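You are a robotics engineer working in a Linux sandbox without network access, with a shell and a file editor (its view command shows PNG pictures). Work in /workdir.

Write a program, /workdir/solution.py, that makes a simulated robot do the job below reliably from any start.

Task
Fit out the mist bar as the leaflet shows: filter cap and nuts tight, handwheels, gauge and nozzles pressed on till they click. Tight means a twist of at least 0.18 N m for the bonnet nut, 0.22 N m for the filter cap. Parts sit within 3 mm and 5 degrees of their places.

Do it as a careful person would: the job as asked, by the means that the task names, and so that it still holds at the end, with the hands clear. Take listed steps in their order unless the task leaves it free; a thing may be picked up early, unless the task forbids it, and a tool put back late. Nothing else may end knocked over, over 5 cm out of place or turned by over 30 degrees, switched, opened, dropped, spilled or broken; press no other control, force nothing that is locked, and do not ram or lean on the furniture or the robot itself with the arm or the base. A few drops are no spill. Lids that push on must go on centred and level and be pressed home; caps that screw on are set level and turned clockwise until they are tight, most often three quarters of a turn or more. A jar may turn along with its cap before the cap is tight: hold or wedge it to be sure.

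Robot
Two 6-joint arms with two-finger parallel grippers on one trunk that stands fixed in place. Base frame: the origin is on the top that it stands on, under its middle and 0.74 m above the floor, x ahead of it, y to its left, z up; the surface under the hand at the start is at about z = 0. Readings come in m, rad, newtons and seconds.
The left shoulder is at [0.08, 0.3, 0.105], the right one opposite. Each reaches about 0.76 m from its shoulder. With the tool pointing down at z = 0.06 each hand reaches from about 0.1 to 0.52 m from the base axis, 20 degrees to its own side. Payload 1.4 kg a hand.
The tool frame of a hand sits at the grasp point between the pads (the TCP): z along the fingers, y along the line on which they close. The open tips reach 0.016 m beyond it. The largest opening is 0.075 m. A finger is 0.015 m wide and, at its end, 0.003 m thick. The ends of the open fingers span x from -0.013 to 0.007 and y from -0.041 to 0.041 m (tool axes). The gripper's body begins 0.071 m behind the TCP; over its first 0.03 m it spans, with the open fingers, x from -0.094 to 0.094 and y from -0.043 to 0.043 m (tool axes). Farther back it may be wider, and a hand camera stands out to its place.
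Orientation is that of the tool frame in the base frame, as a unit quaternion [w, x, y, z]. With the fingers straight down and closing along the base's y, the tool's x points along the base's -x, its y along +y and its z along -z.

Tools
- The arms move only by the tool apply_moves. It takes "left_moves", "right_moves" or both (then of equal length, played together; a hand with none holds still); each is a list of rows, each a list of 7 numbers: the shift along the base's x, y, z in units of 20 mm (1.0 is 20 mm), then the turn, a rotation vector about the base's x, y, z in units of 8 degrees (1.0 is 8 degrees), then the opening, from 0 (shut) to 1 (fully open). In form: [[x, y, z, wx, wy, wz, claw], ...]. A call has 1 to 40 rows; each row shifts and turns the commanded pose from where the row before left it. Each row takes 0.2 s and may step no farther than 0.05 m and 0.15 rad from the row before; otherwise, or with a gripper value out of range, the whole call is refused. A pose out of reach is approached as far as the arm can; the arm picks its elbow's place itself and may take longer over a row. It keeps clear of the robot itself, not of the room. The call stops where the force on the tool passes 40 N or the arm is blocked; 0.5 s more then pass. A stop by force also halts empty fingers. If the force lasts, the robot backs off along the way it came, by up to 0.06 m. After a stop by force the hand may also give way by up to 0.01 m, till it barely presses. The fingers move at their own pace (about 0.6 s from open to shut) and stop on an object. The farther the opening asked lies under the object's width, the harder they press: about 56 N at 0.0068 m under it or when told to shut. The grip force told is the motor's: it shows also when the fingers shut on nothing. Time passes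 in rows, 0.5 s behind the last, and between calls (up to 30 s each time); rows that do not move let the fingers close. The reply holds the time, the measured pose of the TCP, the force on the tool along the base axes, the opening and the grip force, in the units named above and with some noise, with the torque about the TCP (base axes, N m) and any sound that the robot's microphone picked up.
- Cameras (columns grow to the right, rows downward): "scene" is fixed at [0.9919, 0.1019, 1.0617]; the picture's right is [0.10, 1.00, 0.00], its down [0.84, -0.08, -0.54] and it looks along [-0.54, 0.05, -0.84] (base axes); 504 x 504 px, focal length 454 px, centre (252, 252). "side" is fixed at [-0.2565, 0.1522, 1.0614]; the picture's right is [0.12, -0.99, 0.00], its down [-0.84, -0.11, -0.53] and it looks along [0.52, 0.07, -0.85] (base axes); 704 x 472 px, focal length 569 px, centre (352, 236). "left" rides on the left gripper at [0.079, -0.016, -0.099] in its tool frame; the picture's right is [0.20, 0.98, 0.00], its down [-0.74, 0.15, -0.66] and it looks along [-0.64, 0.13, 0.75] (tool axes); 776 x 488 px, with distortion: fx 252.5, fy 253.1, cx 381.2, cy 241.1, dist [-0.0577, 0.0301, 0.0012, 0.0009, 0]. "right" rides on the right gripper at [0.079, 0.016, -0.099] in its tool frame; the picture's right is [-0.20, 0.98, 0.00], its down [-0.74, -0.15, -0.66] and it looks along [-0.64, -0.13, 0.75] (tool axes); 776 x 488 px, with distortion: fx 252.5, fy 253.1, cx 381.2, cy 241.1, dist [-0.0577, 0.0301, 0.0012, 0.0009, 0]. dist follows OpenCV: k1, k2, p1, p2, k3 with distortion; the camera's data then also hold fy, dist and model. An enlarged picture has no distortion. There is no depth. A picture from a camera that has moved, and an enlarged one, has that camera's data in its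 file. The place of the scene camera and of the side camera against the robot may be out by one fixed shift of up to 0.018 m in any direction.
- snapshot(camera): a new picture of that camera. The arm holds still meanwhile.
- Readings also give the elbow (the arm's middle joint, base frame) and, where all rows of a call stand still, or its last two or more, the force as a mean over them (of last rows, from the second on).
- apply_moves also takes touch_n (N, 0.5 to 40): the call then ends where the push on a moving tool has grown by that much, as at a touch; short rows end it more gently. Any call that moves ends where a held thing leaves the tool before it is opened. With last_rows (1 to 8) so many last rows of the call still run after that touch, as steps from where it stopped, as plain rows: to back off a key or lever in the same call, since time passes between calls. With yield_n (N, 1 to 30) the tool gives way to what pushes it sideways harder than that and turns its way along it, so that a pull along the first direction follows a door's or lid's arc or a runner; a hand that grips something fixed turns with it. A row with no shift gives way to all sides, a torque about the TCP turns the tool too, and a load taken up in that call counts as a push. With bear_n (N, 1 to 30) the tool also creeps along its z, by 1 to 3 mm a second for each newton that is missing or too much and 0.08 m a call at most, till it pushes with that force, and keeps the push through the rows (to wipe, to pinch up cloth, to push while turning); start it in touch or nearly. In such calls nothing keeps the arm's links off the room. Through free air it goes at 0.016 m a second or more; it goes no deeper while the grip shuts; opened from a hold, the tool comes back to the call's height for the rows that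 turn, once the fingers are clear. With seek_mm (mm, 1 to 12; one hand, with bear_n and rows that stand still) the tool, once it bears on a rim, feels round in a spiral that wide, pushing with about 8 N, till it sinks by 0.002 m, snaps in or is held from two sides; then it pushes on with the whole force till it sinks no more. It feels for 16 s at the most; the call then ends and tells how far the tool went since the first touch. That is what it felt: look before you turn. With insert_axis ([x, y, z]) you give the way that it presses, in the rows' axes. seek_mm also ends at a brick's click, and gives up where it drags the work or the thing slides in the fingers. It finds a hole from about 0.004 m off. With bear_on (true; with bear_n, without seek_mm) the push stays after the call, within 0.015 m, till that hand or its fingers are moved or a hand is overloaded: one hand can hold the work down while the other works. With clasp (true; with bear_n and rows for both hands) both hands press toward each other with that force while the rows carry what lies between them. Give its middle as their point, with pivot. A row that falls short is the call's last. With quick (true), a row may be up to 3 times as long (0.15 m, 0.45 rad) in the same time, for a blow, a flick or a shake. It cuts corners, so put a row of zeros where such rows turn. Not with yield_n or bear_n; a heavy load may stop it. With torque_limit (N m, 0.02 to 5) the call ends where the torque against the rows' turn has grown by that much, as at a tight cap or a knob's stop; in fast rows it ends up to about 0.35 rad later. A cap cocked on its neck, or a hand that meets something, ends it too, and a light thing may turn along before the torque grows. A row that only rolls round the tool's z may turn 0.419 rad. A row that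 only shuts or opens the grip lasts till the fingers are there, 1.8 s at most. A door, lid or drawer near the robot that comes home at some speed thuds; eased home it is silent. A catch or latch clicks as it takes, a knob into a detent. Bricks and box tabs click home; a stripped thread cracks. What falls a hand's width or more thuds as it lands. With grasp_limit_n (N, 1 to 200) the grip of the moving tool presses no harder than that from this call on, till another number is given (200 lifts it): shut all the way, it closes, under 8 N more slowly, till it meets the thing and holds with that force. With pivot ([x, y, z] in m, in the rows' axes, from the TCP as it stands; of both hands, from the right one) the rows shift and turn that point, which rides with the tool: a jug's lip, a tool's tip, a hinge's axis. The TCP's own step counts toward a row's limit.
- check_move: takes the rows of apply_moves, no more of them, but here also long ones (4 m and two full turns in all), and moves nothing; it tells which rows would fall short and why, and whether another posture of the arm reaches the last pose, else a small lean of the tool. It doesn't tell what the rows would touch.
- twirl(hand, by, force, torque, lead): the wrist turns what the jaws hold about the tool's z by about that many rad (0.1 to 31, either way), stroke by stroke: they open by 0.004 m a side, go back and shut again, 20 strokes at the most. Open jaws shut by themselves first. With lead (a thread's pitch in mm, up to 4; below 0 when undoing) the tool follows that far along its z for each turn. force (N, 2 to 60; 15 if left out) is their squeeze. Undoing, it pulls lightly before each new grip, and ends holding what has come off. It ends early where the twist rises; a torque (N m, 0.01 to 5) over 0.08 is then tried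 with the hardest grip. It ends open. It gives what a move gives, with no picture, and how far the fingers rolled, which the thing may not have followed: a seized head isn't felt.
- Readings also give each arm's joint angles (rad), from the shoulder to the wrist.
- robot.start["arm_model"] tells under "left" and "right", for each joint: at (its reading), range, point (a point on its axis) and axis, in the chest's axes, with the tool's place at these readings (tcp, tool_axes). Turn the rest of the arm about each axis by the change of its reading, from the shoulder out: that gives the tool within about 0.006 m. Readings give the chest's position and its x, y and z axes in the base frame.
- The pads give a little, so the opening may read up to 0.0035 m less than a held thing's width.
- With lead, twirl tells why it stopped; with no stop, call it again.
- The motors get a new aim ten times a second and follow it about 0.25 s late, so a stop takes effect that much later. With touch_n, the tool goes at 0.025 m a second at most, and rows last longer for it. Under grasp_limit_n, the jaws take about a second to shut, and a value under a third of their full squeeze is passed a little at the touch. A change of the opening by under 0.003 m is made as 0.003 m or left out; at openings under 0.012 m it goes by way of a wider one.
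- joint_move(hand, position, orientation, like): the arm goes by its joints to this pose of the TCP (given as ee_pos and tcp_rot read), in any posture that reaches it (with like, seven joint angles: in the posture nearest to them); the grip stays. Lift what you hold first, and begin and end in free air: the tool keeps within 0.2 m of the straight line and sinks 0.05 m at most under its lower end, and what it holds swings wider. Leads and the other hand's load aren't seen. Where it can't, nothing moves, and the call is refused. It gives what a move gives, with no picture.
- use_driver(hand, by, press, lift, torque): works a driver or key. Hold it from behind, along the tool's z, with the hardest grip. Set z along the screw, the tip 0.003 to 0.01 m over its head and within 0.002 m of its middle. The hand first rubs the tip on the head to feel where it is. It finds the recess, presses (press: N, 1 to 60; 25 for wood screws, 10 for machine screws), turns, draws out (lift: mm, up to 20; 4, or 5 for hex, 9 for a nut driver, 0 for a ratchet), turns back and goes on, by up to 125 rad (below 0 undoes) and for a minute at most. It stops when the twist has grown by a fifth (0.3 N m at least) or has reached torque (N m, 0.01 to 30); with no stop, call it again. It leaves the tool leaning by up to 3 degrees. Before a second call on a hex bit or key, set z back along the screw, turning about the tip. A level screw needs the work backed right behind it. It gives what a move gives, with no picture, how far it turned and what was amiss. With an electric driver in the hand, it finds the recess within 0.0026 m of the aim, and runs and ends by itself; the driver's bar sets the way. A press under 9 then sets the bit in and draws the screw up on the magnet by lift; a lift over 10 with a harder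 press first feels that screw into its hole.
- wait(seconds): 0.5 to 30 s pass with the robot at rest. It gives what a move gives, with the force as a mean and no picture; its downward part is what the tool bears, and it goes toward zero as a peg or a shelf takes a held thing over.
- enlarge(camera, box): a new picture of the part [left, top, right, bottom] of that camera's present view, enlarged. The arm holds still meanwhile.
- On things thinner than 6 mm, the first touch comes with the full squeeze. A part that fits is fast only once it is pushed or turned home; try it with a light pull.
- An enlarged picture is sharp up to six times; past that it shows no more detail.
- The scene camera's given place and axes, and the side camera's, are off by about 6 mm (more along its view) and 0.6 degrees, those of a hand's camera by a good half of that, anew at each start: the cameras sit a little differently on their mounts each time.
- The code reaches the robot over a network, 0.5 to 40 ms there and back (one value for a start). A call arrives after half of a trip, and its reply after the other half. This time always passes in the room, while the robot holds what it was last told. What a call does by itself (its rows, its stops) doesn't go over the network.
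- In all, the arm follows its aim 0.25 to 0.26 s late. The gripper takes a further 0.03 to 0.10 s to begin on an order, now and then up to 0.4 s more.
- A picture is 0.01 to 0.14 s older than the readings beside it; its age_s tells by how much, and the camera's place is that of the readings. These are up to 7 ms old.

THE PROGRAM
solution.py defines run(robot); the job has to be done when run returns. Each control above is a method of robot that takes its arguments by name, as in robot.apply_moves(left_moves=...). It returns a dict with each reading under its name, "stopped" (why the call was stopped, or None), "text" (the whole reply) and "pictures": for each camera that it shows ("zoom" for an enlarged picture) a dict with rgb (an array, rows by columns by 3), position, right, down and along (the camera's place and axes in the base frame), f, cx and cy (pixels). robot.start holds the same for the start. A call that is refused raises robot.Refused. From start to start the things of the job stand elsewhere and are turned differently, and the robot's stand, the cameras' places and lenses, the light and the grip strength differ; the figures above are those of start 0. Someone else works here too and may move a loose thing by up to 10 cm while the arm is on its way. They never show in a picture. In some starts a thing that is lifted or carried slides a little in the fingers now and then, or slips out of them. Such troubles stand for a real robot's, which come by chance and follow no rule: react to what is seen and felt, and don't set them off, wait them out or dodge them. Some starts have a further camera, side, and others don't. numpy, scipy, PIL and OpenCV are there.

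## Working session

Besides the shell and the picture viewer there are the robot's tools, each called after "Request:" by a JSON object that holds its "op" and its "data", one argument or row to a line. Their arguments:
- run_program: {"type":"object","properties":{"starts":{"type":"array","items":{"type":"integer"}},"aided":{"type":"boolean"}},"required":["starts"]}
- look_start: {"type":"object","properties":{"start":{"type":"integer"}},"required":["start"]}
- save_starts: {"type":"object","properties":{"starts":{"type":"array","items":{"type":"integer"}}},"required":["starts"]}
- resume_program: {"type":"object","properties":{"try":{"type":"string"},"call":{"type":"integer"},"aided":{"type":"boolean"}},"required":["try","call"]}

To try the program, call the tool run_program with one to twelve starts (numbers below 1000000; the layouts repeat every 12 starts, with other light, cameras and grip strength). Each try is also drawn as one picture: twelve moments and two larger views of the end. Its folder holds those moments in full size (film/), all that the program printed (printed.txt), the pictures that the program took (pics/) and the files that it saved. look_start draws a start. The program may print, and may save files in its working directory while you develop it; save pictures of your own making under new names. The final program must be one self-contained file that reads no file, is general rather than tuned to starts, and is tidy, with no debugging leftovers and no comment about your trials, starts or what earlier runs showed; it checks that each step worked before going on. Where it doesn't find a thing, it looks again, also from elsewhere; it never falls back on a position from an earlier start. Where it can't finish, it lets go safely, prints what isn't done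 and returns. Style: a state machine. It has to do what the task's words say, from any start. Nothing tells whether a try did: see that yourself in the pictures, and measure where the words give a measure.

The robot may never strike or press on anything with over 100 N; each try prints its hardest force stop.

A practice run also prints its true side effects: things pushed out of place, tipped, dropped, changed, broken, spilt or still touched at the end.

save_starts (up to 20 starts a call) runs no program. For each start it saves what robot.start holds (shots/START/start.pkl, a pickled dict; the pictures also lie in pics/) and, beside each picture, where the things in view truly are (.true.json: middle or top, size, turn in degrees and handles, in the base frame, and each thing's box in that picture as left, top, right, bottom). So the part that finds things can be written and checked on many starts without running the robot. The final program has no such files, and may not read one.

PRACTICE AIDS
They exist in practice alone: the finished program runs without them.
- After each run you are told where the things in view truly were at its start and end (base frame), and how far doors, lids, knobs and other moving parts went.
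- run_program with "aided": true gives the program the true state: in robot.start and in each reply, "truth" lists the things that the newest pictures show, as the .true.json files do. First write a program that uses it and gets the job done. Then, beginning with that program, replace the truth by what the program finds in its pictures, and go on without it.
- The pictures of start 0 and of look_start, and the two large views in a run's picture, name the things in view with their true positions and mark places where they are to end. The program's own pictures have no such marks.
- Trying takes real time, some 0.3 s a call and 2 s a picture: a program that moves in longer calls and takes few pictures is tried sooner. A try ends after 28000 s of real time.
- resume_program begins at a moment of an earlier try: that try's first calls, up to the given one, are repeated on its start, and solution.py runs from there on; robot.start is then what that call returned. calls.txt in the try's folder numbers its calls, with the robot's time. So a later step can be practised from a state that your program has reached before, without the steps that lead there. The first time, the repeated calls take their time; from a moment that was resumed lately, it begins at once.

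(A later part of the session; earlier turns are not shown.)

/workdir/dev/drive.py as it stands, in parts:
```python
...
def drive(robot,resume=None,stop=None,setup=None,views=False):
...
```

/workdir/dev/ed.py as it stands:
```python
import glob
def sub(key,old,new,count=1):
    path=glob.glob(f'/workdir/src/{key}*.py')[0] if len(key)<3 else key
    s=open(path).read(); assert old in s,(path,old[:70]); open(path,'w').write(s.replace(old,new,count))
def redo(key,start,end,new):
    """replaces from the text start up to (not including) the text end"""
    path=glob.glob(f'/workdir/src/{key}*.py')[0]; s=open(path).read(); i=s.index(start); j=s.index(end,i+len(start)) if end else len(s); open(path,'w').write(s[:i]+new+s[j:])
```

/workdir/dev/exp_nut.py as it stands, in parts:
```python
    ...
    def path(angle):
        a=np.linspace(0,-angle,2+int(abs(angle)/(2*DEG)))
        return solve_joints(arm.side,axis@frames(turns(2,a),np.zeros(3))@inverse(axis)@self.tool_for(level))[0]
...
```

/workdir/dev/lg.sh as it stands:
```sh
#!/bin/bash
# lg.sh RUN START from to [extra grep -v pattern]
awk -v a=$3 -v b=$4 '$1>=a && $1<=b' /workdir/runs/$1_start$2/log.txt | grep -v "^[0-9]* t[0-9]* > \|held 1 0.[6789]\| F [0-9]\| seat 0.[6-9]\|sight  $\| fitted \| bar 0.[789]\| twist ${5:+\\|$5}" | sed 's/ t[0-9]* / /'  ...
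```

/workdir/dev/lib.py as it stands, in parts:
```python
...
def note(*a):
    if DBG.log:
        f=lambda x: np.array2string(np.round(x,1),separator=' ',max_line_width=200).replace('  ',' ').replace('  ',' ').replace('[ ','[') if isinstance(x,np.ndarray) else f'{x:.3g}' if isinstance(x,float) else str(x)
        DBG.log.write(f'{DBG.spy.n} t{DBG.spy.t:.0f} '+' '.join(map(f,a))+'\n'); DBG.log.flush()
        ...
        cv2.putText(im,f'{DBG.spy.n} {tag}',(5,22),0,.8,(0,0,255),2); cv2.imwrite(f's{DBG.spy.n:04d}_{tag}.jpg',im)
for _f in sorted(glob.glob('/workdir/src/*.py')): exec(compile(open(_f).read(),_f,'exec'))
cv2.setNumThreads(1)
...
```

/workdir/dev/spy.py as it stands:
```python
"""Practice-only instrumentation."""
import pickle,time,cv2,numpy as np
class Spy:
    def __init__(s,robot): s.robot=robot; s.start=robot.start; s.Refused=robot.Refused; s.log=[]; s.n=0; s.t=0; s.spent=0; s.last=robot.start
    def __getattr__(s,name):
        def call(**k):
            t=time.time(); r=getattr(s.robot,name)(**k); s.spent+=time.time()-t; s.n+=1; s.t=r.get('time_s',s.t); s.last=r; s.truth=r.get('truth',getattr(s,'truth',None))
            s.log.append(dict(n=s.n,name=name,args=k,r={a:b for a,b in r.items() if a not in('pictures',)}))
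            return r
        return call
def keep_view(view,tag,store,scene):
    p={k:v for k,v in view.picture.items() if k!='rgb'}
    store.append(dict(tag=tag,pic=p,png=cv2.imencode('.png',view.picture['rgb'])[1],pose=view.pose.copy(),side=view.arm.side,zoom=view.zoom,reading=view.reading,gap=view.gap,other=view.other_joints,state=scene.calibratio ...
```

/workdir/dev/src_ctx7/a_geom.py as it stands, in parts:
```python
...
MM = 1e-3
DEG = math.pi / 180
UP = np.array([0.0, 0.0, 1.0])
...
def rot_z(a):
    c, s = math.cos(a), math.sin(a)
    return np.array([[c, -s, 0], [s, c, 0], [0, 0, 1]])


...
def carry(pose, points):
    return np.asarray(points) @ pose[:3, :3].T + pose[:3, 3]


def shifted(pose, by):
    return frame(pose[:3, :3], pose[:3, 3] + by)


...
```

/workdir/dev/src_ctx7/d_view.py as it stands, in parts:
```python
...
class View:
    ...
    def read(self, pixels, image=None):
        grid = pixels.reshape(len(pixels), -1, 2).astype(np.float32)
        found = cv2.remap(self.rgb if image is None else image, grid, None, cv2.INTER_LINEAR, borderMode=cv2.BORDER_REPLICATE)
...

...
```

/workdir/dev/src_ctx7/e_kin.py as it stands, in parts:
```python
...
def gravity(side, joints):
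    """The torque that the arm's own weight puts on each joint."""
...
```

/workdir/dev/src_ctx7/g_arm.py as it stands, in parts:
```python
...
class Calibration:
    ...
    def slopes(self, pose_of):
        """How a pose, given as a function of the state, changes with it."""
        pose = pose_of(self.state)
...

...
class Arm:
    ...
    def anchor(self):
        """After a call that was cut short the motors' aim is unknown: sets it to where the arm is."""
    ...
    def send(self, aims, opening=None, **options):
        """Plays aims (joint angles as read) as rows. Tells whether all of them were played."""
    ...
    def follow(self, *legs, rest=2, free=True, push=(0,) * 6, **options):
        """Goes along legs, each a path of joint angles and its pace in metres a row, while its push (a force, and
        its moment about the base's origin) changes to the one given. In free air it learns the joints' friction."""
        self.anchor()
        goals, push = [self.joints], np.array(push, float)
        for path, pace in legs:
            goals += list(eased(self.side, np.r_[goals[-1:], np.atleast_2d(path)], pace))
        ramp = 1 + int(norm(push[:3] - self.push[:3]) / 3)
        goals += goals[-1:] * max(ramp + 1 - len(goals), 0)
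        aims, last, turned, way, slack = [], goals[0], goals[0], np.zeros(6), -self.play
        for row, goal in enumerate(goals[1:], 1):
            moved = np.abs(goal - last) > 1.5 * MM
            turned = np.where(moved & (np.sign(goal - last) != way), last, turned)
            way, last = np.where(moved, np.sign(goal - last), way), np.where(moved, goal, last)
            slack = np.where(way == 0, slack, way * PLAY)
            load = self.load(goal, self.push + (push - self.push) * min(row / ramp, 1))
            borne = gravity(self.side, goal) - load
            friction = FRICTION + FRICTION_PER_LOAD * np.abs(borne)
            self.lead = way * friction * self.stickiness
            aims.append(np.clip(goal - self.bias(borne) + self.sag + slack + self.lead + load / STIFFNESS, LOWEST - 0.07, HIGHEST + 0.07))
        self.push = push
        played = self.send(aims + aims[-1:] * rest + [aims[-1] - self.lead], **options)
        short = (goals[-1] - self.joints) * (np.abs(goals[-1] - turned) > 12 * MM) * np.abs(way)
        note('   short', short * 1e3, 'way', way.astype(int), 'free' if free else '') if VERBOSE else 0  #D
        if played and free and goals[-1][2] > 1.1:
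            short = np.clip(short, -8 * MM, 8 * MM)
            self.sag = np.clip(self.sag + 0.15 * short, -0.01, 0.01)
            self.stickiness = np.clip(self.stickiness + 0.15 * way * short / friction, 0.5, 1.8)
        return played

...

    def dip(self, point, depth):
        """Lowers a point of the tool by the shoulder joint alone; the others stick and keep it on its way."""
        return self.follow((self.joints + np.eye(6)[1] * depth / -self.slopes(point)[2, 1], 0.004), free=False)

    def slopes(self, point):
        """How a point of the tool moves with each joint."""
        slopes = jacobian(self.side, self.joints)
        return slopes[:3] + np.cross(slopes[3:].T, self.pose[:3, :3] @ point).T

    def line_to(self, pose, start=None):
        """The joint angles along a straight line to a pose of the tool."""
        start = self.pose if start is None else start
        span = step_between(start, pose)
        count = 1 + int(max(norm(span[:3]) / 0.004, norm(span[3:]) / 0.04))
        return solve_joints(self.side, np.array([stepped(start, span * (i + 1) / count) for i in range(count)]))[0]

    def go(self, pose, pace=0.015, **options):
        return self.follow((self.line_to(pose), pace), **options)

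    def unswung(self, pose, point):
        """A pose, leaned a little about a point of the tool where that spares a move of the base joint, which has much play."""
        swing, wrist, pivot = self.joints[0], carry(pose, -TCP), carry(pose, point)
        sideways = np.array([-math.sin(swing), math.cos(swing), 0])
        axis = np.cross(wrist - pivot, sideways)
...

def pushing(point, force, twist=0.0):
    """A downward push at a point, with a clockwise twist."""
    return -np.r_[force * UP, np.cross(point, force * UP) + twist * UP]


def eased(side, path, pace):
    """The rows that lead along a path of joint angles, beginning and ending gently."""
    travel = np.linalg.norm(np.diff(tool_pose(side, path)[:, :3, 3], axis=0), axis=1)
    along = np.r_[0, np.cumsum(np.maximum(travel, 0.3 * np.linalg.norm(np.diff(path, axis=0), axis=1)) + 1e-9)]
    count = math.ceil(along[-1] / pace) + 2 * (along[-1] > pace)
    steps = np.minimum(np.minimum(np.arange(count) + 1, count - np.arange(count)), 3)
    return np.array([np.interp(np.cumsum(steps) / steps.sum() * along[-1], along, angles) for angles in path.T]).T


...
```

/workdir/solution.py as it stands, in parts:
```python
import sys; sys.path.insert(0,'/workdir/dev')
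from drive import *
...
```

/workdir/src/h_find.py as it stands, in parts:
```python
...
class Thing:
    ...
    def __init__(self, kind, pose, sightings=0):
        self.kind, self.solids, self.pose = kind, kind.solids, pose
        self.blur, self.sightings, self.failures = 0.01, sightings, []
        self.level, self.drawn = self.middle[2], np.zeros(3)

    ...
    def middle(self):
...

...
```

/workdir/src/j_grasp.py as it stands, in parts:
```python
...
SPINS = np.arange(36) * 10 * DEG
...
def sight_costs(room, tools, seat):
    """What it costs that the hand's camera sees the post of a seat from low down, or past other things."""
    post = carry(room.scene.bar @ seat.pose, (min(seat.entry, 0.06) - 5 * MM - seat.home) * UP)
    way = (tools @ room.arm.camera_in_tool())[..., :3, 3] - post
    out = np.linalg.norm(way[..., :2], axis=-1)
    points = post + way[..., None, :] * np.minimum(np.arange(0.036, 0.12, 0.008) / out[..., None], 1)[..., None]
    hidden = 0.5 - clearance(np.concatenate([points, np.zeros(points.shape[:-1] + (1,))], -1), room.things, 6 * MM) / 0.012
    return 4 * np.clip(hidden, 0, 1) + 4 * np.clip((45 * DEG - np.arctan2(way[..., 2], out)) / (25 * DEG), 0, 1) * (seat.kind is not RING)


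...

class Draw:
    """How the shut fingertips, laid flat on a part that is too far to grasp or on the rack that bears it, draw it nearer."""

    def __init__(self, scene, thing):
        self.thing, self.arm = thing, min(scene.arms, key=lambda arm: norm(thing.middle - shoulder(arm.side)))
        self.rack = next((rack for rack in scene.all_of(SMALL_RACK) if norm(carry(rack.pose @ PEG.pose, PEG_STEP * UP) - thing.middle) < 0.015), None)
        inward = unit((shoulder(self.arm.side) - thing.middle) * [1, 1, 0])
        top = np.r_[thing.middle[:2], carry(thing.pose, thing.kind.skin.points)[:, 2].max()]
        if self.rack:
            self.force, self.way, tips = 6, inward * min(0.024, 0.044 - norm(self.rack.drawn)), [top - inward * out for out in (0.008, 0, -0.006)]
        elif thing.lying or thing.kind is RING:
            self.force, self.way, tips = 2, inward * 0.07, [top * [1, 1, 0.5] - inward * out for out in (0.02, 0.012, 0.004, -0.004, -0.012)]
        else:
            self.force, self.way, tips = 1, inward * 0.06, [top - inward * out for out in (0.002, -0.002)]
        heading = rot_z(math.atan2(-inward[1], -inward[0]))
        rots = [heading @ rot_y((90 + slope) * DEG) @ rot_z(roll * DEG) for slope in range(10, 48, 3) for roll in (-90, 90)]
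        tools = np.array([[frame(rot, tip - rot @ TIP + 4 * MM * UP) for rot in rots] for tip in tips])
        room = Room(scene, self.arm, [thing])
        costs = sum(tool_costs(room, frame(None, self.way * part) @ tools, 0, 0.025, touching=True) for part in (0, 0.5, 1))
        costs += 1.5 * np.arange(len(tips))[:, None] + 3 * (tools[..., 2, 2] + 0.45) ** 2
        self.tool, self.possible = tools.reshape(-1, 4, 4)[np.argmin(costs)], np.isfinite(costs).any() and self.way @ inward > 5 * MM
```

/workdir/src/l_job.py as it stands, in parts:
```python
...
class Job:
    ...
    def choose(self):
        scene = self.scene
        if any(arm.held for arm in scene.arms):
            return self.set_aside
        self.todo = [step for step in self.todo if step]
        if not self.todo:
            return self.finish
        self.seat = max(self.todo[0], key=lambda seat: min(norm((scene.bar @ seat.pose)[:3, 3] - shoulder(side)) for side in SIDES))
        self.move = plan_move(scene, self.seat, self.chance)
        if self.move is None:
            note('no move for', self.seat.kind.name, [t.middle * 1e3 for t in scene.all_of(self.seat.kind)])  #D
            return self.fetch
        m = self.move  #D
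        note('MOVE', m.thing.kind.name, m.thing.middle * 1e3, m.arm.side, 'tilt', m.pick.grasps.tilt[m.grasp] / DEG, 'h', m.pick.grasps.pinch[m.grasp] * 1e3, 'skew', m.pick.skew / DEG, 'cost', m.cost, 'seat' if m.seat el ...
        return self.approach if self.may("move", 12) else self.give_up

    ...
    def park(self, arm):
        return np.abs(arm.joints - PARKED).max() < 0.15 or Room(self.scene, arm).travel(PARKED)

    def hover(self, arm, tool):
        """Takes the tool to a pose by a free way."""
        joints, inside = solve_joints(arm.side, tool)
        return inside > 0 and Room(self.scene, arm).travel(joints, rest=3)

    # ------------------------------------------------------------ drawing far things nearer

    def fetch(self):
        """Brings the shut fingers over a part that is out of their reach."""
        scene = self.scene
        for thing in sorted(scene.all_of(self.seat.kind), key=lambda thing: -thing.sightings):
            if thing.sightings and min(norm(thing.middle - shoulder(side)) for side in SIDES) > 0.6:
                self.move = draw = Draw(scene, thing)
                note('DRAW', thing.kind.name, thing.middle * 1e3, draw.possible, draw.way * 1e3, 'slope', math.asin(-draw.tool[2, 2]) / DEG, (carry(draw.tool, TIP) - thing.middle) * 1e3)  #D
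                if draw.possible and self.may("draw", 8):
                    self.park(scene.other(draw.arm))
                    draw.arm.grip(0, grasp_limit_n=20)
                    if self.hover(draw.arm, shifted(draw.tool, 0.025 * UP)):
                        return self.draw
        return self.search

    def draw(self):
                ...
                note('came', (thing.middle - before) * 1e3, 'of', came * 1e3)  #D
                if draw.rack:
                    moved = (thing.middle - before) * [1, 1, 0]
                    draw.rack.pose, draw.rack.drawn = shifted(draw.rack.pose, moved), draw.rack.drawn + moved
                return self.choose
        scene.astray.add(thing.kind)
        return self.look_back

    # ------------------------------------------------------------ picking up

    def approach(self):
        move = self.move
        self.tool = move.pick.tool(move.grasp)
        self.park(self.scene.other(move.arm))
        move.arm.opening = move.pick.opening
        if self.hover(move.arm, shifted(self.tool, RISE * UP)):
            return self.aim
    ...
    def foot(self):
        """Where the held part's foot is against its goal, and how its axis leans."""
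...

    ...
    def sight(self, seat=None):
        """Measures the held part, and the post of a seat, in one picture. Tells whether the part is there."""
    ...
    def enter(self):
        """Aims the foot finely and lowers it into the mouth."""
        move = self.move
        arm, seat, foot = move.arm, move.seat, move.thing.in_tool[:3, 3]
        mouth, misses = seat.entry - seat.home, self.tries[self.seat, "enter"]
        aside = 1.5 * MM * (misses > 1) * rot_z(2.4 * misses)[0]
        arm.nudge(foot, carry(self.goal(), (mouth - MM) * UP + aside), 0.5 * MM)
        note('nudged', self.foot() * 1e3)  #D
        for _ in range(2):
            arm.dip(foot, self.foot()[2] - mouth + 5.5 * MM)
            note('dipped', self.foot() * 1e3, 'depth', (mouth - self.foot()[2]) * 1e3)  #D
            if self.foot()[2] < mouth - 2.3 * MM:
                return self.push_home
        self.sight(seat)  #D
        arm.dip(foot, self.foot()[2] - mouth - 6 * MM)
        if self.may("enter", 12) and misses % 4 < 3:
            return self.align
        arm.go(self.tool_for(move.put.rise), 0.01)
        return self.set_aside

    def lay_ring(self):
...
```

```bash
cd /workdir; cp -r src dev/src_ctx8; cat > /tmp/e1.py <<'EOF'
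import sys; sys.path.insert(0,'/workdir/dev')
from ed import *
# closed-loop dip
redo('g','    def dip(self, point, depth):','    def slopes(self, point):','''    def dip(self, point, depth):
        """Lowers a point of the tool by the shoulder joint alone, step by step till it is there or stands on something.
        The other joints stick and keep it on its way."""
        self.anchor()
        level, slope, shoulder_only = carry(self.pose, point)[2] - depth, -self.slopes(point)[2, 1], np.eye(6)[1]
        friction = self.friction(gravity(self.side, self.read))[1]
        self.push = np.zeros(6)
        aim = self.read + self.sag + 0.7 * friction * shoulder_only
        for _ in range(14):
            above = carry(self.pose, point)[2] - level
            if above < 0.6 * MM or (aim - self.read - self.sag)[1] > 1.25 * friction + 3 * MM / slope:
                break
            aim = aim + np.clip(0.85 * above, 1.2 * MM, 5 * MM) / slope * shoulder_only
            if not self.send([aim] * 2):
                break
        note('   dip', depth * 1e3, 'left', above * 1e3, 'calls', _, 'lead', (aim - self.read - self.sag)[1] / friction)  #D
        self.send([self.read + self.sag])

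    def friction(self, torques):
        """By how much the aim has to lead each joint to move it while it bears these torques."""
        return (FRICTION + FRICTION_PER_LOAD * np.abs(torques)) * self.stickiness

''')
sub('g','''            friction = FRICTION + FRICTION_PER_LOAD * np.abs(borne)
            self.lead = way * friction * self.stickiness
''','''            friction = self.friction(borne)
            self.lead = way * friction
''')
sub('g','self.stickiness = np.clip(self.stickiness + 0.15 * way * short / friction, 0.5, 1.8)','self.stickiness = np.clip(self.stickiness * (1 + 0.15 * way * short / friction), 0.5, 1.8)')
redo('g','def pushing(point','def eased(','''def pushing(point, force, aside=(0, 0, 0)):
    """A downward push at a point, with a sideways one."""
    push = aside - force * UP
    return np.r_[push, np.cross(point, push)]


''')
# sight cost: not along the axis
sub('j','''    return 4 * np.clip(hidden, 0, 1) + 4 * np.clip((45 * DEG - np.arctan2(way[..., 2], out)) / (25 * DEG), 0, 1) * (seat.kind is not RING)''',
'''    slope = np.interp(np.arctan2(way[..., 2], out) / DEG, (20, 45, 66, 78), (4, 0, 0, 8))
    return 4 * np.clip(hidden, 0, 1) + slope * (seat.kind is not RING)''')
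sub('j','from low down, or past other things."""','from low down, past the held part or past other things."""')
redo('j','\n\nclass Draw:',None,'')
redo('l','    # ------------------------------------------------------------ drawing far things nearer','    # ------------------------------------------------------------ picking up','')
sub('l','            return self.fetch\n','            return self.search\n')
sub('h','self.level, self.drawn = self.middle[2], np.zeros(3)','self.level = self.middle[2]')
redo('l','''        for _ in range(2):
            arm.dip(foot, self.foot()[2] - mouth + 5.5 * MM)''','''        if self.may("enter", 12)''','''        arm.dip(foot, self.foot()[2] - mouth + 5.5 * MM)
        note('dipped', self.foot() * 1e3, 'depth', (mouth - self.foot()[2]) * 1e3)  #D
        for force, turn in ((3, None), (5, None), (3, 0), (3, 18), (3, 9), (3, 27)):
            if self.foot()[2] < mouth - 2.8 * MM:
                return self.push_home
            aside = np.zeros(3) if turn is None else 0.9 * rot_z(SPINS[turn])[0]
            arm.follow(free=False, push=pushing(carry(arm.pose, foot), force, aside))
            note('pushed', force, turn, self.foot() * 1e3, 'depth', (mouth - self.foot()[2]) * 1e3)  #D
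        self.sight(seat)  #D
        arm.go(shifted(arm.pose, (mouth + 7 * MM - self.foot()[2]) * UP), 0.006, free=False)
''')
EOF
python /tmp/e1.py; tail -c 300 src/j_grasp.py; head -20 src/a_geom.py
cat > build.py <<'EOF'
"""Concatenates src/*.py into one file without the debug lines."""
import glob,sys,re
text=''.join(open(f).read() for f in sorted(glob.glob('/workdir/src/*.py')))
text=''.join(l for l in text.splitlines(True) if not l.rstrip().endswith('#D'))
text=re.sub(r'\n{4,}','\n\n\n',text).rstrip()+'\n'
out=sys.argv[1] if len(sys.argv)>1 else '/workdir/solution.py'
open(out,'w').write(text); compile(text,out,'exec'); print(out,len(text.splitlines()),'lines')
EOF
python build.py /tmp/built.py; python -m pyflakes /tmp/built.py 2>&1 | head; grep -n "note(\|shot(" /tmp/built.py
```

```text
pose[2, 2] < -0.5 < pose[2, 2]
                move.cost += cost + 3 + min([later.cost for later in onward] + [30 if righting else np.inf])
                moves.append(move)
    best = min(moves, key=lambda move: move.cost, default=None)
    return best if best and np.isfinite(best.cost) else None
import collections
import copy
import functools
import itertools
import math

import cv2
import numpy as np
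from scipy.spatial import ConvexHull
from scipy.spatial.transform import Rotation

MM = 1e-3
DEG = math.pi / 180
UP = np.array([0.0, 0.0, 1.0])


# ---------------------------------------------------------------- geometry

def rot_x(a):
    c, s = math.cos(a), math.sin(a)
/tmp/built.py 2376 lines
python3.13: No module named pyflakes
```

```bash
cd /workdir; cat > /tmp/e2.py <<'EOF'
import sys; sys.path.insert(0,'/workdir/dev')
from ed import *
redo('l','''        for force, turn in ((3, None)''','''        self.sight(seat)  #D
        arm.go(shifted(arm.pose, (mouth + 7''','''        if self.foot()[2] > mouth - 2.6 * MM:
            arm.go(shifted(arm.pose, -2.5 * MM * UP), 0.004, free=False, push=pushing(carry(arm.pose, foot), 4))
            note('pushed', self.foot() * 1e3, 'depth', (mouth - self.foot()[2]) * 1e3)  #D
        if self.foot()[2] < mouth - 2.6 * MM:
            return self.push_home
''')
redo('g','def pushing(point','def eased(','''def pushing(point, force):
    """A downward push at a point."""
    return -force * np.r_[UP, np.cross(point, UP)]


''')
EOF
python /tmp/e2.py; cat > solution.py <<'EOF'
import sys; sys.path.insert(0,'/workdir/dev')
from drive import *
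def run(robot): drive(robot)
EOF
cd dev; python -c "import lib"
```

```text
(no output)
```

Request:
{"op": "run_program", "data": {
  "starts": [1,6,4,0],
  "aided": true
}}

```text
start 1: the program ran to its end; ended at 2154 s after 1187 calls; force stops 0; side effects: none; picture: runs/036_start1/film.png
truly, at the start (base frame, m): valve cartridge middle [0.2, -0.006, 0.029], turned -45.0 degrees; valve cartridge middle [0.048, 0.174, 0.029], turned 9.0 degrees; valve cartridge middle [0.561, -0.036, 0.029], turned 59.0 degrees; valve cartridge middle [0.462, 0.116, 0.029], turned 135.0 degrees; filter screen middle [0.453, 0.348, 0.031], turned -111.0 degrees; sealing ring middle [0.364, 0.656, 0.031], turned -108.0 degrees; bonnet nut middle [0.107, 0.502, 0.008], turned -53.0 degrees; red handwheel middle [0.152, 0.436, 0.008], turned -156.0 degrees; blue mist nozzle middle [0.432, 0.266, 0.009], turned 8.0 degrees; bonnet nut middle [0.154, 0.345, 0.008], turned 50.0 degrees; red handwheel middle [0.433, 0.192, 0.008], turned 68.0 degrees; orange mist nozzle middle [0.349, -0.174, 0.009], turned -1.0 degrees; bonnet nut middle [0.19, 0.06, 0.008], turned -3.0 degrees; red handwheel middle [0.143, 0.269, 0.008], turned 159.0 degrees; orange mist nozzle middle [0.485, -0.005, 0.009], turned -147.0 degrees; bonnet nut middle [0.219, 0.204, 0.008], turned -130.0 degrees
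truly, at the end (base frame, m): valve cartridge middle [0.3, 0.15, 0.069], turned -35.0 degrees; valve cartridge middle [0.048, 0.174, 0.029], turned 9.0 degrees; valve cartridge middle [0.3, 0.36, 0.069], turned 117.0 degrees; valve cartridge middle [0.3, 0.22, 0.069], turned 155.0 degrees; filter screen middle [0.3, 0.495, 0.071], turned 179.0 degrees; sealing ring middle [0.344, 0.668, 0.021], turned 162.0 degrees; bonnet nut middle [0.3, 0.22, 0.065], turned -64.0 degrees; red handwheel middle [0.3, 0.15, 0.096], turned -158.0 degrees; blue mist nozzle middle [0.365, 0.36, 0.075], turned -168.0 degrees; bonnet nut middle [0.154, 0.345, 0.008], turned 50.0 degrees; red handwheel middle [0.433, 0.192, 0.008], turned 68.0 degrees; orange mist nozzle middle [0.367, 0.289, 0.075], turned -125.0 degrees; bonnet nut middle [0.3, 0.15, 0.065], turned 9.0 degrees; red handwheel middle [0.3, 0.36, 0.096], turned -112.0 degrees; orange mist nozzle middle [0.367, 0.221, 0.075], turned -137.0 degrees; bonnet nut middle [0.3, 0.36, 0.065], turned 20.0 degrees
Not done: sealing ring, filter cap, cartridge, bonnet nut, handwheel

start 6: the program ran to its end; ended at 500 s after 312 calls; force stops 0; side effects: none; picture: runs/036_start6/film.png
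truly, at the start (base frame, m): valve cartridge middle [0.599, -0.626, 0.029], turned -43.0 degrees; valve cartridge middle [0.284, -0.382, 0.029], turned -150.0 degrees; valve cartridge middle [0.33, -0.638, 0.029], turned 156.0 degrees; valve cartridge middle [0.484, -0.582, 0.029], turned -95.0 degrees; filter screen middle [0.513, -0.147, 0.031], turned -178.0 degrees; sealing ring middle [0.459, 0.061, 0.031], turned -103.0 degrees; bonnet nut middle [0.256, -0.275, 0.008], turned 88.0 degrees; red handwheel middle [0.143, -0.08, 0.008], turned -80.0 degrees; blue mist nozzle middle [0.139, -0.43, 0.009], turned -106.0 degrees; bonnet nut middle [0.204, -0.087, 0.008], turned -101.0 degrees; red handwheel middle [0.261, -0.189, 0.008], turned 118.0 degrees; orange mist nozzle middle [0.577, -0.509, 0.009], turned 42.0 degrees; bonnet nut middle [0.257, -0.462, 0.008], turned 171.0 degrees; red handwheel middle [0.184, -0.204, 0.008], turned -121.0 degrees; orange mist nozzle middle [0.463, -0.364, 0.009], turned -81.0 degrees; bonnet nut middle [0.214, -0.549, 0.008], turned -21.0 degrees
truly, at the end (base frame, m): valve cartridge middle [0.599, -0.626, 0.029], turned -43.0 degrees; valve cartridge middle [0.284, -0.382, 0.029], turned -150.0 degrees; valve cartridge middle [0.33, -0.638, 0.029], turned 156.0 degrees; valve cartridge middle [0.484, -0.582, 0.029], turned -95.0 degrees; filter screen middle [0.35, -0.055, 0.071], turned -156.0 degrees; sealing ring middle [0.351, -0.055, 0.069], turned -143.0 degrees; bonnet nut middle [0.256, -0.275, 0.008], turned 88.0 degrees; red handwheel middle [0.143, -0.08, 0.008], turned -80.0 degrees; blue mist nozzle middle [0.139, -0.43, 0.009], turned -106.0 degrees; bonnet nut middle [0.204, -0.087, 0.008],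 turned -101.0 degrees; red handwheel middle [0.261, -0.189, 0.008], turned 118.0 degrees; orange mist nozzle middle [0.577, -0.509, 0.009], turned 42.0 degrees; bonnet nut middle [0.257, -0.462, 0.008], turned 171.0 degrees; red handwheel middle [0.184, -0.204, 0.008], turned -121.0 degrees; orange mist nozzle middle [0.463, -0.364, 0.009], turned -81.0 degrees; bonnet nut middle [0.214, -0.549, 0.008], turned -21.0 degrees
Not done: filter cap, cartridge, cartridge, cartridge, cartridge, bonnet nut, bonnet nut, bonnet nut, bonnet nut, handwheel, handwheel, handwheel, handwheel, gauge, blue nozzle, orange nozzle, orange nozzle, blue nozzle

start 4: the program ran to its end; ended at 2290 s after 1131 calls; force stops 0; side effects: none; picture: runs/036_start4/film.png
truly, at the start (base frame, m): valve cartridge middle [0.202, -0.336, 0.029], turned 117.0 degrees; valve cartridge middle [0.501, -0.397, 0.029], turned -178.0 degrees; valve cartridge middle [0.535, -0.657, 0.029], turned 101.0 degrees; valve cartridge middle [0.301, -0.402, 0.029], turned 169.0 degrees; filter screen middle [0.413, 0.181, 0.031], turned 62.0 degrees; sealing ring middle [0.489, 0.089, 0.031], turned -86.0 degrees; bonnet nut middle [0.143, -0.137, 0.008], turned 55.0 degrees; red handwheel middle [0.393, 0.063, 0.008], turned -86.0 degrees; blue mist nozzle middle [0.506, -0.546, 0.009], turned -3.0 degrees; bonnet nut middle [0.494, -0.301, 0.008], turned 102.0 degrees; red handwheel middle [0.252, -0.146, 0.008], turned -125.0 degrees; orange mist nozzle middle [0.546, -0.707, 0.009], turned 1.0 degrees; bonnet nut middle [0.126, -0.425, 0.008], turned -139.0 degrees; red handwheel middle [0.135, 0.032, 0.008], turned 37.0 degrees; orange mist nozzle middle [0.546, -0.538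, 0.009], turned 85.0 degrees; bonnet nut middle [0.266, -0.531, 0.008], turned -1.0 degrees
truly, at the end (base frame, m): valve cartridge middle [0.35, -0.19, 0.069], turned 66.0 degrees; valve cartridge middle [0.35, -0.26, 0.069], turned -149.0 degrees; valve cartridge middle [0.35, -0.33, 0.069], turned 141.0 degrees; valve cartridge middle [0.35, -0.4, 0.069], turned -11.0 degrees; filter screen middle [0.351, -0.056, 0.071], turned 52.0 degrees; sealing ring middle [0.349, -0.054, 0.069], turned -77.0 degrees; bonnet nut middle [0.35, -0.4, 0.065], turned 93.0 degrees; red handwheel middle [0.35, -0.33, 0.096], turned -77.0 degrees; blue mist nozzle middle [0.417, -0.19, 0.075], turned 43.0 degrees; bonnet nut middle [0.35, -0.26, 0.065], turned 60.0 degrees; red handwheel middle [0.35, -0.26, 0.096], turned -155.0 degrees; orange mist nozzle middle [0.416, -0.26, 0.075], turned 171.0 degrees; bonnet nut middle [0.35, -0.33, 0.065], turned -69.0 degrees; red handwheel middle [0.35, -0.19, 0.096], turned 56.0 degrees; orange mist nozzle middle [0.417, -0.329, 0.075], turned -160.0 degrees; bonnet nut middle [0.35, -0.19, 0.065], turned -163.0 degrees
Not done: blue nozzle

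start 0: the program ran to its end; ended at 2771 s after 1478 calls; force stops 0; side effects: none; picture: runs/036_start0/film.png
truly, at the start (base frame, m): valve cartridge middle [0.51, 0.036, 0.029], turned -9.0 degrees; valve cartridge middle [0.272, 0.087, 0.029], turned 44.0 degrees; valve cartridge middle [0.351, -0.147, 0.029], turned -65.0 degrees; valve cartridge middle [0.368, -0.069, 0.029], turned 32.0 degrees; filter screen middle [0.367, 0.513, 0.031], turned -134.0 degrees; sealing ring middle [0.75, 0.312, 0.031], turned -146.0 degrees; bonnet nut middle [0.292, 0.164, 0.008], turned -31.0 degrees; red handwheel middle [0.285, 0.283, 0.008], turned 165.0 degrees; blue mist nozzle middle [0.189, 0.042, 0.009], turned 128.0 degrees; bonnet nut middle [0.221, 0.127, 0.008], turned 142.0 degrees; red handwheel middle [0.522, 0.398, 0.008], turned 20.0 degrees; orange mist nozzle middle [0.415, -0.02, 0.009], turned -139.0 degrees; bonnet nut middle [0.155, -0.032, 0.008], turned -79.0 degrees; red handwheel middle [0.428, 0.277, 0.008], turned 141.0 degrees; orange mist nozzle middle [0.22, -0.012, 0.009], turned -20.0 degrees; bonnet nut middle [0.136, 0.209, 0.008], turned 161.0 degrees
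truly, at the end (base frame, m): valve cartridge middle [0.368, 0.085, 0.069], turned 30.0 degrees; valve cartridge middle [0.417, 0.134, 0.069], turned 43.0 degrees; valve cartridge middle [0.318, 0.036, 0.069], turned -6.0 degrees; valve cartridge middle [0.466, 0.184, 0.069], turned 41.0 degrees; filter screen middle [0.563, 0.28, 0.071], turned 126.0 degrees; sealing ring middle [0.562, 0.278, 0.069], turned -152.0 degrees; bonnet nut middle [0.467, 0.184, 0.065], turned 118.0 degrees; red handwheel middle [0.417, 0.134, 0.096], turned -177.0 degrees; blue mist nozzle middle [0.514, 0.137, 0.075], turned -12.0 degrees; bonnet nut middle [0.368, 0.085, 0.065], turned -80.0 degrees; red handwheel middle [0.318, 0.036, 0.096], turned 99.0 degrees; orange mist nozzle middle [0.415, -0.02, 0.009], turned -139.0 degrees; bonnet nut middle [0.417, 0.134, 0.065], turned 24.0 degrees; red handwheel middle [0.466, 0.184, 0.096], turned -163.0 degrees; orange mist nozzle middle [0.446, 0.119, 0.033], turned -104.0 degrees; bonnet nut middle [0.318, 0.035, 0.065], turned 128.0 degrees
Not done: orange nozzle, orange nozzle
```

```bash
cd /workdir; for s in 6 1 4 0; do echo "== $s"; grep -c . runs/036_start$s/log.txt; grep "MOVE\|GIVE\|LOST\|MISSED\|NOT THERE\|SET ASIDE\|LOOSEN\|FITTED\|REFUSED\|no move\|cut short" runs/036_start$s/log.txt | awk '{printf "%s:%s%s ", $1, $3, ($3=="MOVE"||$3=="FITTED")? "-" substr($4,1,4):""}' | sed 's/FITTED-[a-z]*/OK/g; s/MOVE-//g' ; echo; done; dev/lg.sh 036 6 200 320 | tail -60
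```

```text
== 6
312
68:filt 107:OK 107:seal 141:SET 153:seal 216:OK 216:filt 219:filt 238:SET 254:filt 309:SET 
== 1
1410
58:filt 90:OK 90:seal 117:SET 127:NOT 132:seal 134:NOT 139:seal 141:NOT 146:seal 148:NOT 152:no 154:no 156:no 159:no 161:no 164:no 168:no 171:no 173:no 176:no 178:no 180:no 182:no 184:no 186:no 189:no 193:no 193:GIVE 193:cart 235:OK 235:cart 263:OK 263:cart 267:cut 270:cut 272:MISSED 275:cart 279:cut 282:cut 284:MISSED 287:cart 291:cut 294:cut 296:MISSED 299:cart 326:cut 328:cut 333:OK 333:cart 338:cut 341:cut 343:MISSED 346:cart 350:cut 353:cut 355:MISSED 358:cart 362:cut 365:cut 367:MISSED 370:cart 374:cut 377:cut 379:MISSED 382:cart 386:cut 389:cut 391:MISSED 394:cart 398:cut 401:cut 403:MISSED 406:cart 410:cut 413:cut 415:MISSED 418:cart 422:cut 425:cut 427:MISSED 430:cart 433:NOT 438:cart 443:cut 446:cut 448:MISSED 451:cart 455:cut 458:cut 460:MISSED 463:cart 467:cut 470:cut 472:MISSED 475:cart 475:GIVE 475:bonn 566:OK 566:bonn 656:OK 656:bonn 751:OK 751:hand 781:OK 781:hand 783:hand 810:OK 810:hand 849:OK 849:gaug 882:OK 882:blue 920:OK 920:oran 938:oran 976:OK 976:blue 980:blue 998:blue 1033:OK 1033:oran 1100:LOST 1108:oran 1110:oran 1138:oran 1142:oran 1185:OK 
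== 4
1334
58:filt 96:OK 96:seal 136:OK 136:filt 264:OK 264:cart 301:OK 301:cart 330:OK 330:cart 359:OK 359:cart 391:OK 391:bonn 487:OK 487:bonn 577:OK 577:bonn 670:OK 670:bonn 757:OK 757:hand 788:OK 788:hand 817:OK 817:hand 844:OK 844:hand 871:OK 871:gaug 904:OK 904:blue 909:blue 927:NOT 931:blue 964:OK 964:blue 966:blue 968:blue 971:blue 973:no 976:no 978:no 981:no 983:no 987:no 990:no 993:no 996:no 999:no 1001:no 1004:no 1006:no 1011:no 1014:no 1018:no 1020:no 1020:GIVE 1020:oran 1046:oran 1075:OK 1075:oran 1093:oran 1129:OK 
== 0
1662
59:filt 94:OK 94:seal 96:seal 98:seal 153:OK 153:filt 255:OK 255:cart 288:OK 288:cart 317:OK 317:cart 348:OK 348:cart 377:OK 377:bonn 474:OK 474:bonn 579:OK 579:bonn 688:OK 688:bonn 822:OK 822:hand 881:OK 881:hand 912:OK 912:hand 939:OK 939:hand 988:OK 988:gaug 1024:OK 1024:blue 1121:SET 1135:blue 1165:cut 1203:SET 1219:blue 1247:OK 1247:oran 1282:cut 1284:cut 1286:cut 1288:cut 1290:cut 1292:cut 1299:LOST 1306:oran 1310:oran 1312:oran 1314:oran 1316:no 1319:no 1322:no 1326:no 1328:no 1331:no 1335:no 1338:no 1340:no 1343:no 1345:no 1348:no 1353:no 1357:no 1359:no 1362:no 1366:no 1366:GIVE 1366:no 1370:no 1373:no 1376:no 1379:no 1382:no 1386:no 1389:no 1392:no 1395:no 1399:no 1404:no 1408:no 1411:no 1414:no 1418:no 1421:no 1421:GIVE 1421:blue 1425:blue 1476:OK 
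237 held 1 0.44 18 [-0.1 0. -0.2 -1.2 -6.6 1.2]
237 held 3 0.44 15 [-1.3 -0.3 -5.5 9.5 117.4 -11.1]
237 seat 0.57 137 [0.7 0.2 -0.8]
237 sight [-2.7 1.1 29.6 31.1 -5.3] 
238 SET ASIDE
240 held 1 0.41 18 [0.1 0. -0.2 -1. -1.9 1. ]
240 held 3 0.5 24 [9. -0. -7.2 -5.1 0. 5.1]
240 slid: cost 3.69e-05
242 held 1 0.48 22 [0.1 -0.5 -0.2 3.9 0.4 -9.9]
249    dip 2.29 left 1.45 calls 6 lead 1.68
254 again filter cap 0 0.448 0.916 [1. 0.6 0.1]
254 MOVE filter cap [131.6 113.3 19.6] right tilt 7.5 h [0. 0. 9.4] skew 0 cost 0.0917 seat [-135. 0. 72.]
256 again filter cap 0 0.652 0.778 [3.8 0.3 1.9]
256 seen [3.9 0.1 1.9] blur 1.03 arm off [-3.8 -0.9 -2.7 -11.2 -12.1 0.4]
258 again filter cap 0 0.66 0.745 [-2.6 1. -1.6]
258 seen [1.3 0.7 0.3] blur 1.03 arm off [2.8 -0.4 2.3 -19.9 -3.5 1.6]
259 down [-1.1 -3.9 -0.3 -11.7 5.2 3.1]
260 gap 52.3 width 54.4 force 60.5 [0.3 0.6 0.3 3.2 -0.4 -0.6]
262 held 1 0.58 37 [-0.2 0. -0.7 -9.6 13.4 1.6]
262 slid: cost 0.00194
265 seat 0.48 62 [0.4 0.6 -0. ]
265 sight [1. 2.1 38.3 -2.2 4.4] 
267 sight [-0.6 0.4 16.3 8.7 8.6] 
268 nudged [-0.1 0.1 16.3 7.2 10.2]
272    dip 8.15 left 4.16 calls 4 lead 1.83
273 dipped [0.1 -0.2 12.5 -4. 22.9] depth 1.2
274 pushed [0.2 -0.3 12.7 -3.4 22.1] depth 0.957
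275 held 1 0.59 38 [0.4 0.2 -0.3 -4.1 1.3 -0.3]
275 sight [-0. -0.3 13.3 -3.6 25. ] 
277 seat 0.56 52 [-0.6 0.5 0.5]
277 sight [0.5 -0.8 20.6 -4.7 25.2] 
279 nudged [-0.9 1.6 20.6 2.2 17.4]
283    dip 12.4 left 4.36 calls 4 lead 1.89
284 dipped [-0.6 1.4 12.6 -12.4 34. ] depth 1.14
285 pushed [-0.8 1.6 13. -11.2 32.8] depth 0.694
286 held 1 0.58 36 [0. -0. -0.1 0. -2.3 0.1]
286 seat 0.55 50 [0.6 0. -0.5]
286 sight [-1.3 1.5 13.6 -9.2 32.7] 
288 seat 0.53 50 [-0.2 0.1 0.6]
288 sight [-1.7 2. 20. -6.7 29.7] 
289 nudged [-0.5 1.5 20.2 -12. 30.9]
293    dip 12 left 4.77 calls 4 lead 1.64
294 dipped [-0.4 1.5 13. -28.2 49.2] depth 0.651
295 pushed [-0.4 1.5 13.3 -27. 47.7] depth 0.409
296 seat 0.54 46 [0.2 -0.4 -0.2]
296 sight [-0.6 1.9 13.5 -26.6 46.4] 
298 held 1 0.58 35 [-0.1 -0. 0.1 0.1 -1. 0.1]
298 seat 0.5 44 [-0.7 0.5 0.4]
298 sight [-0.6 2.1 18.9 -25.9 47.2] 
300 held 1 0.59 36 [-0. 0. 0.1 0. 0.4 -0. ]
300 seat 0.57 55 [0.7 -0. -0.2]
300 sight [-1.1 0.4 17.3 8.6 15.9] 
301 nudged [0.8 -1.1 17.3 1.2 21.4]
304    dip 9.1 left 4.38 calls 3 lead 1.6
305 dipped [1.2 -1. 12.6 -7.8 30.9] depth 1.12
306 pushed [1. -0.8 13.2 -6.5 29.3] depth 0.488
307 held 1 0.56 34 [0. -0. -0. -0.5 -0.8 0.1]
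307 sight [0.9 -1. 13.4 -6.3 30.5] 
309 SET ASIDE
312 real 442 robot 391 cpu 40
```

```bash
cd /workdir; awk '$1>=160 && $1<=264' runs/036_start4/log.txt | grep -v " > \|held 1\| seat 0" | sed 's/ t[0-9]* / /' | cut -c1-130 | awk 'NR<22 || NR%3==0 || /INSP/'; echo; awk '$1>=160 && $1<=255' runs/036_start0/log.txt | grep "dipped\|pushed\|thread\| F \|INSP" | cut -c1-130;  awk '$1>=160 && $1<=255' runs/036_start0/log.txt | grep "twist" | tail -5 | cut -c1-130; grep "twist" runs/036_start4/log.txt | awk '$1<264' | tail -4; ls runs/036_start6 | grep "s02[67]\|s0237" | tr '\n' ' '
```

```text
163 twist 30 went 30 sum 120 [1.6 -0.6 6.3 4.6 -7.1] read 0.09  
164 twist 30 went 30.1 sum 150 [2. -0.3 6.3 -0.1 -4.3] read 0.05  
165 twist 30 went 30.1 sum 180 [2.6 -0.3 6.4 -2.5 -2.3] read 0.12  
166 twist 30 went 30.1 sum 210 [2.7 -0.9 6. -2.7 0.4] read 0.01  
171 twist 30 went 30.5 sum 241 [1.4 -0.9 6.6 3.2 -3.9] read 0.05  
172 twist 30 went 30 sum 271 [1.7 -1. 6.3 1.2 1.9] read 0.05  
173 twist 30 went 30 sum 301 [2.1 -0.4 6.7 -4.8 -0.3] read 0.06  
174 twist 30 went 29.9 sum 331 [1.9 -0.8 6.4 -2.6 3.3] read 0.05  
179 twist 30 went 30.4 sum 361 [1.6 -1.1 5.9 2.2 -4.6] read 0.08  
180 twist 30 went 30.1 sum 391 [1.5 -0.8 5.8 -0.6 -3. ] read 0.06  
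181 twist 30 went 29.9 sum 421 [1.9 -0.8 6.1 -1. 1.4] read 0.06  
182 twist 30 went 29.9 sum 451 [1.9 -0.9 6. -3.4 3.2] read 0.02  
187 twist 30 went 29.8 sum 481 [1.9 -0.3 5.2 2.6 -3.4] read 0.09  
188 twist 30 went 30 sum 511 [2.5 -0.4 5.2 -0.3 -2. ] read 0.03  
189 twist 30 went 30.3 sum 541 [2.6 -0.4 5.6 -3.3 1.1] read 0.1  
190 twist 30 went 30.8 sum 572 [2.8 -0.8 5.1 -2.6 3.7] read 0.07  
195 twist 30 went 30.1 sum 602 [1.6 -0.9 5.1 3.3 -1.2] read 0.05  
196 twist 30 went 30.2 sum 632 [1.8 -0.8 4.9 4.1 2.1] read 0.09  
197 twist 30 went 30.2 sum 662 [2.2 -0.6 5.1 -1.8 1.6] read 0.08  
198 twist 30 went 30.5 sum 693 [2.2 -0.6 4.6 -2.5 3.1] read 0.05  
203 twist 30 went 30.1 sum 723 [1.7 -1.3 4.8 1.7 6.1] read 0.03  
206 twist 30 went 30 sum 813 [2.1 -1.4 4.2 -3.8 15. ] read 0.01  
213 twist 30 went 30.3 sum 903 [2.3 -0.5 3.8 3.4 -0.7] read 0.07  
220 twist 30 went 30.1 sum 994 [1.5 -1.3 3.2 6.6 3.7] read 0.04  
227 twist 30 went 26.9 sum 1.08e+03 [1.9 -1.4 2.6 -5.2 3.7] read 0.69  
236 INSPECT filter cap felt True seen True [0.6 -0.2 3.4] [-0.5 -1.5] 
240 thread 6.31 ahead 100 sweep 140
250 fitted 0 0.716 68.3 [0. -0. 3.5 -15.4 -17.3 0. ]
250 INSPECT filter cap felt True seen True [0. 0. 3.5] [-0.9 -1. ] 
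254 F 4 [0.4 0.7 6.3 -0.8 -6.2] [-3. 3.7 -7.5] 
260 twist 18 went 13.1 sum 32.3 [0.4 -1.3 10.2 5.5 27.9] read 0.91  
264 INSPECT filter cap felt True seen True [0.4 0.5 2.6] [-1.7 0.8] 

170 t316 dipped [-0.4 -0. 8.5 1.9 18.1] depth 5.21
171 t319 F 0 [0.9 1. 8.4 6.4 -4.2] [-2.4 1.7 -3.3] 
172 t320 F 4 [0.9 1.3 8.7 4.9 -6.3] [2.1 0.1 -4.3] 
172 t320 > start_thread
172 t320 thread 8.74 ahead 120 sweep 140
255 t553 INSPECT filter cap felt True seen True [-0.2 0.7 1.2] [0.6 -2.3] 
239 t519 twist 16.3 went 19 sum 1.11e+03 [0.9 1.3 -2. 25.6 9.8] read 0.01  
244 t535 twist 30 went 29.8 sum 1.14e+03 [-0.9 1.2 3. 0.6 5.6] read 0.02  
245 t538 twist 30 went 30.4 sum 1.17e+03 [-0.7 2.2 2.9 2.1 4.6] read 0.04  
246 t540 twist 30 went 28.7 sum 1.2e+03 [-0.3 2.5 3.6 7.5 5.6] read 0.45  
251 t548 twist 18 went 14.3 sum 1.21e+03 [0.2 0.4 5.1 -7.1 29.9] read 1.24  
241 t483 twist 30 went 26.2 sum 26.2 [2.7 1.1 5. -4. 8.7] read 0.66  
246 t490 twist 18 went 10 sum 36.2 [5.6 2.5 9.6 -17.8 16. ] read 1.45  
255 t508 twist 30 went 19.2 sum 19.2 [2.2 -0.4 6.3 13.3 29.9] read 2.12  
260 t515 twist 18 went 13.1 sum 32.3 [0.4 -1.3 10.2 5.5 27.9] read 0.91  
s0237_held.jpg s0237_seat.jpg s0262_held.jpg s0265_held.jpg s0265_seat.jpg s0267_held.jpg s0267_seat.jpg s0275_held.jpg s0275_seat.jpg s0277_held.jpg s0277_seat.jpg 
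```

```bash
cd /workdir; cat dev/see.py; python dev/see.py 036_start6 2 0.8 "0237_seat" "0267_seat" "0275_held" "0296_seat"
```

```text
"""see.py RUN cols scale pattern... : montage of debug shots"""
import sys,glob,os; sys.path.insert(0,'/workdir')
import cv2; from mont import mont
os.path.exists('/workdir/v/m.png') and os.remove('/workdir/v/m.png')
fs=[f for d in sys.argv[1].split(',') for p in sys.argv[4:] for f in sorted(glob.glob(f'/workdir/runs/{d}/s*{p}*.jpg'))]
mont([cv2.resize(cv2.imread(f),None,fx=float(sys.argv[3]),fy=float(sys.argv[3]),interpolation=cv2.INTER_AREA) for f in fs],int(sys.argv[2]),'/workdir/v/m.png')
```

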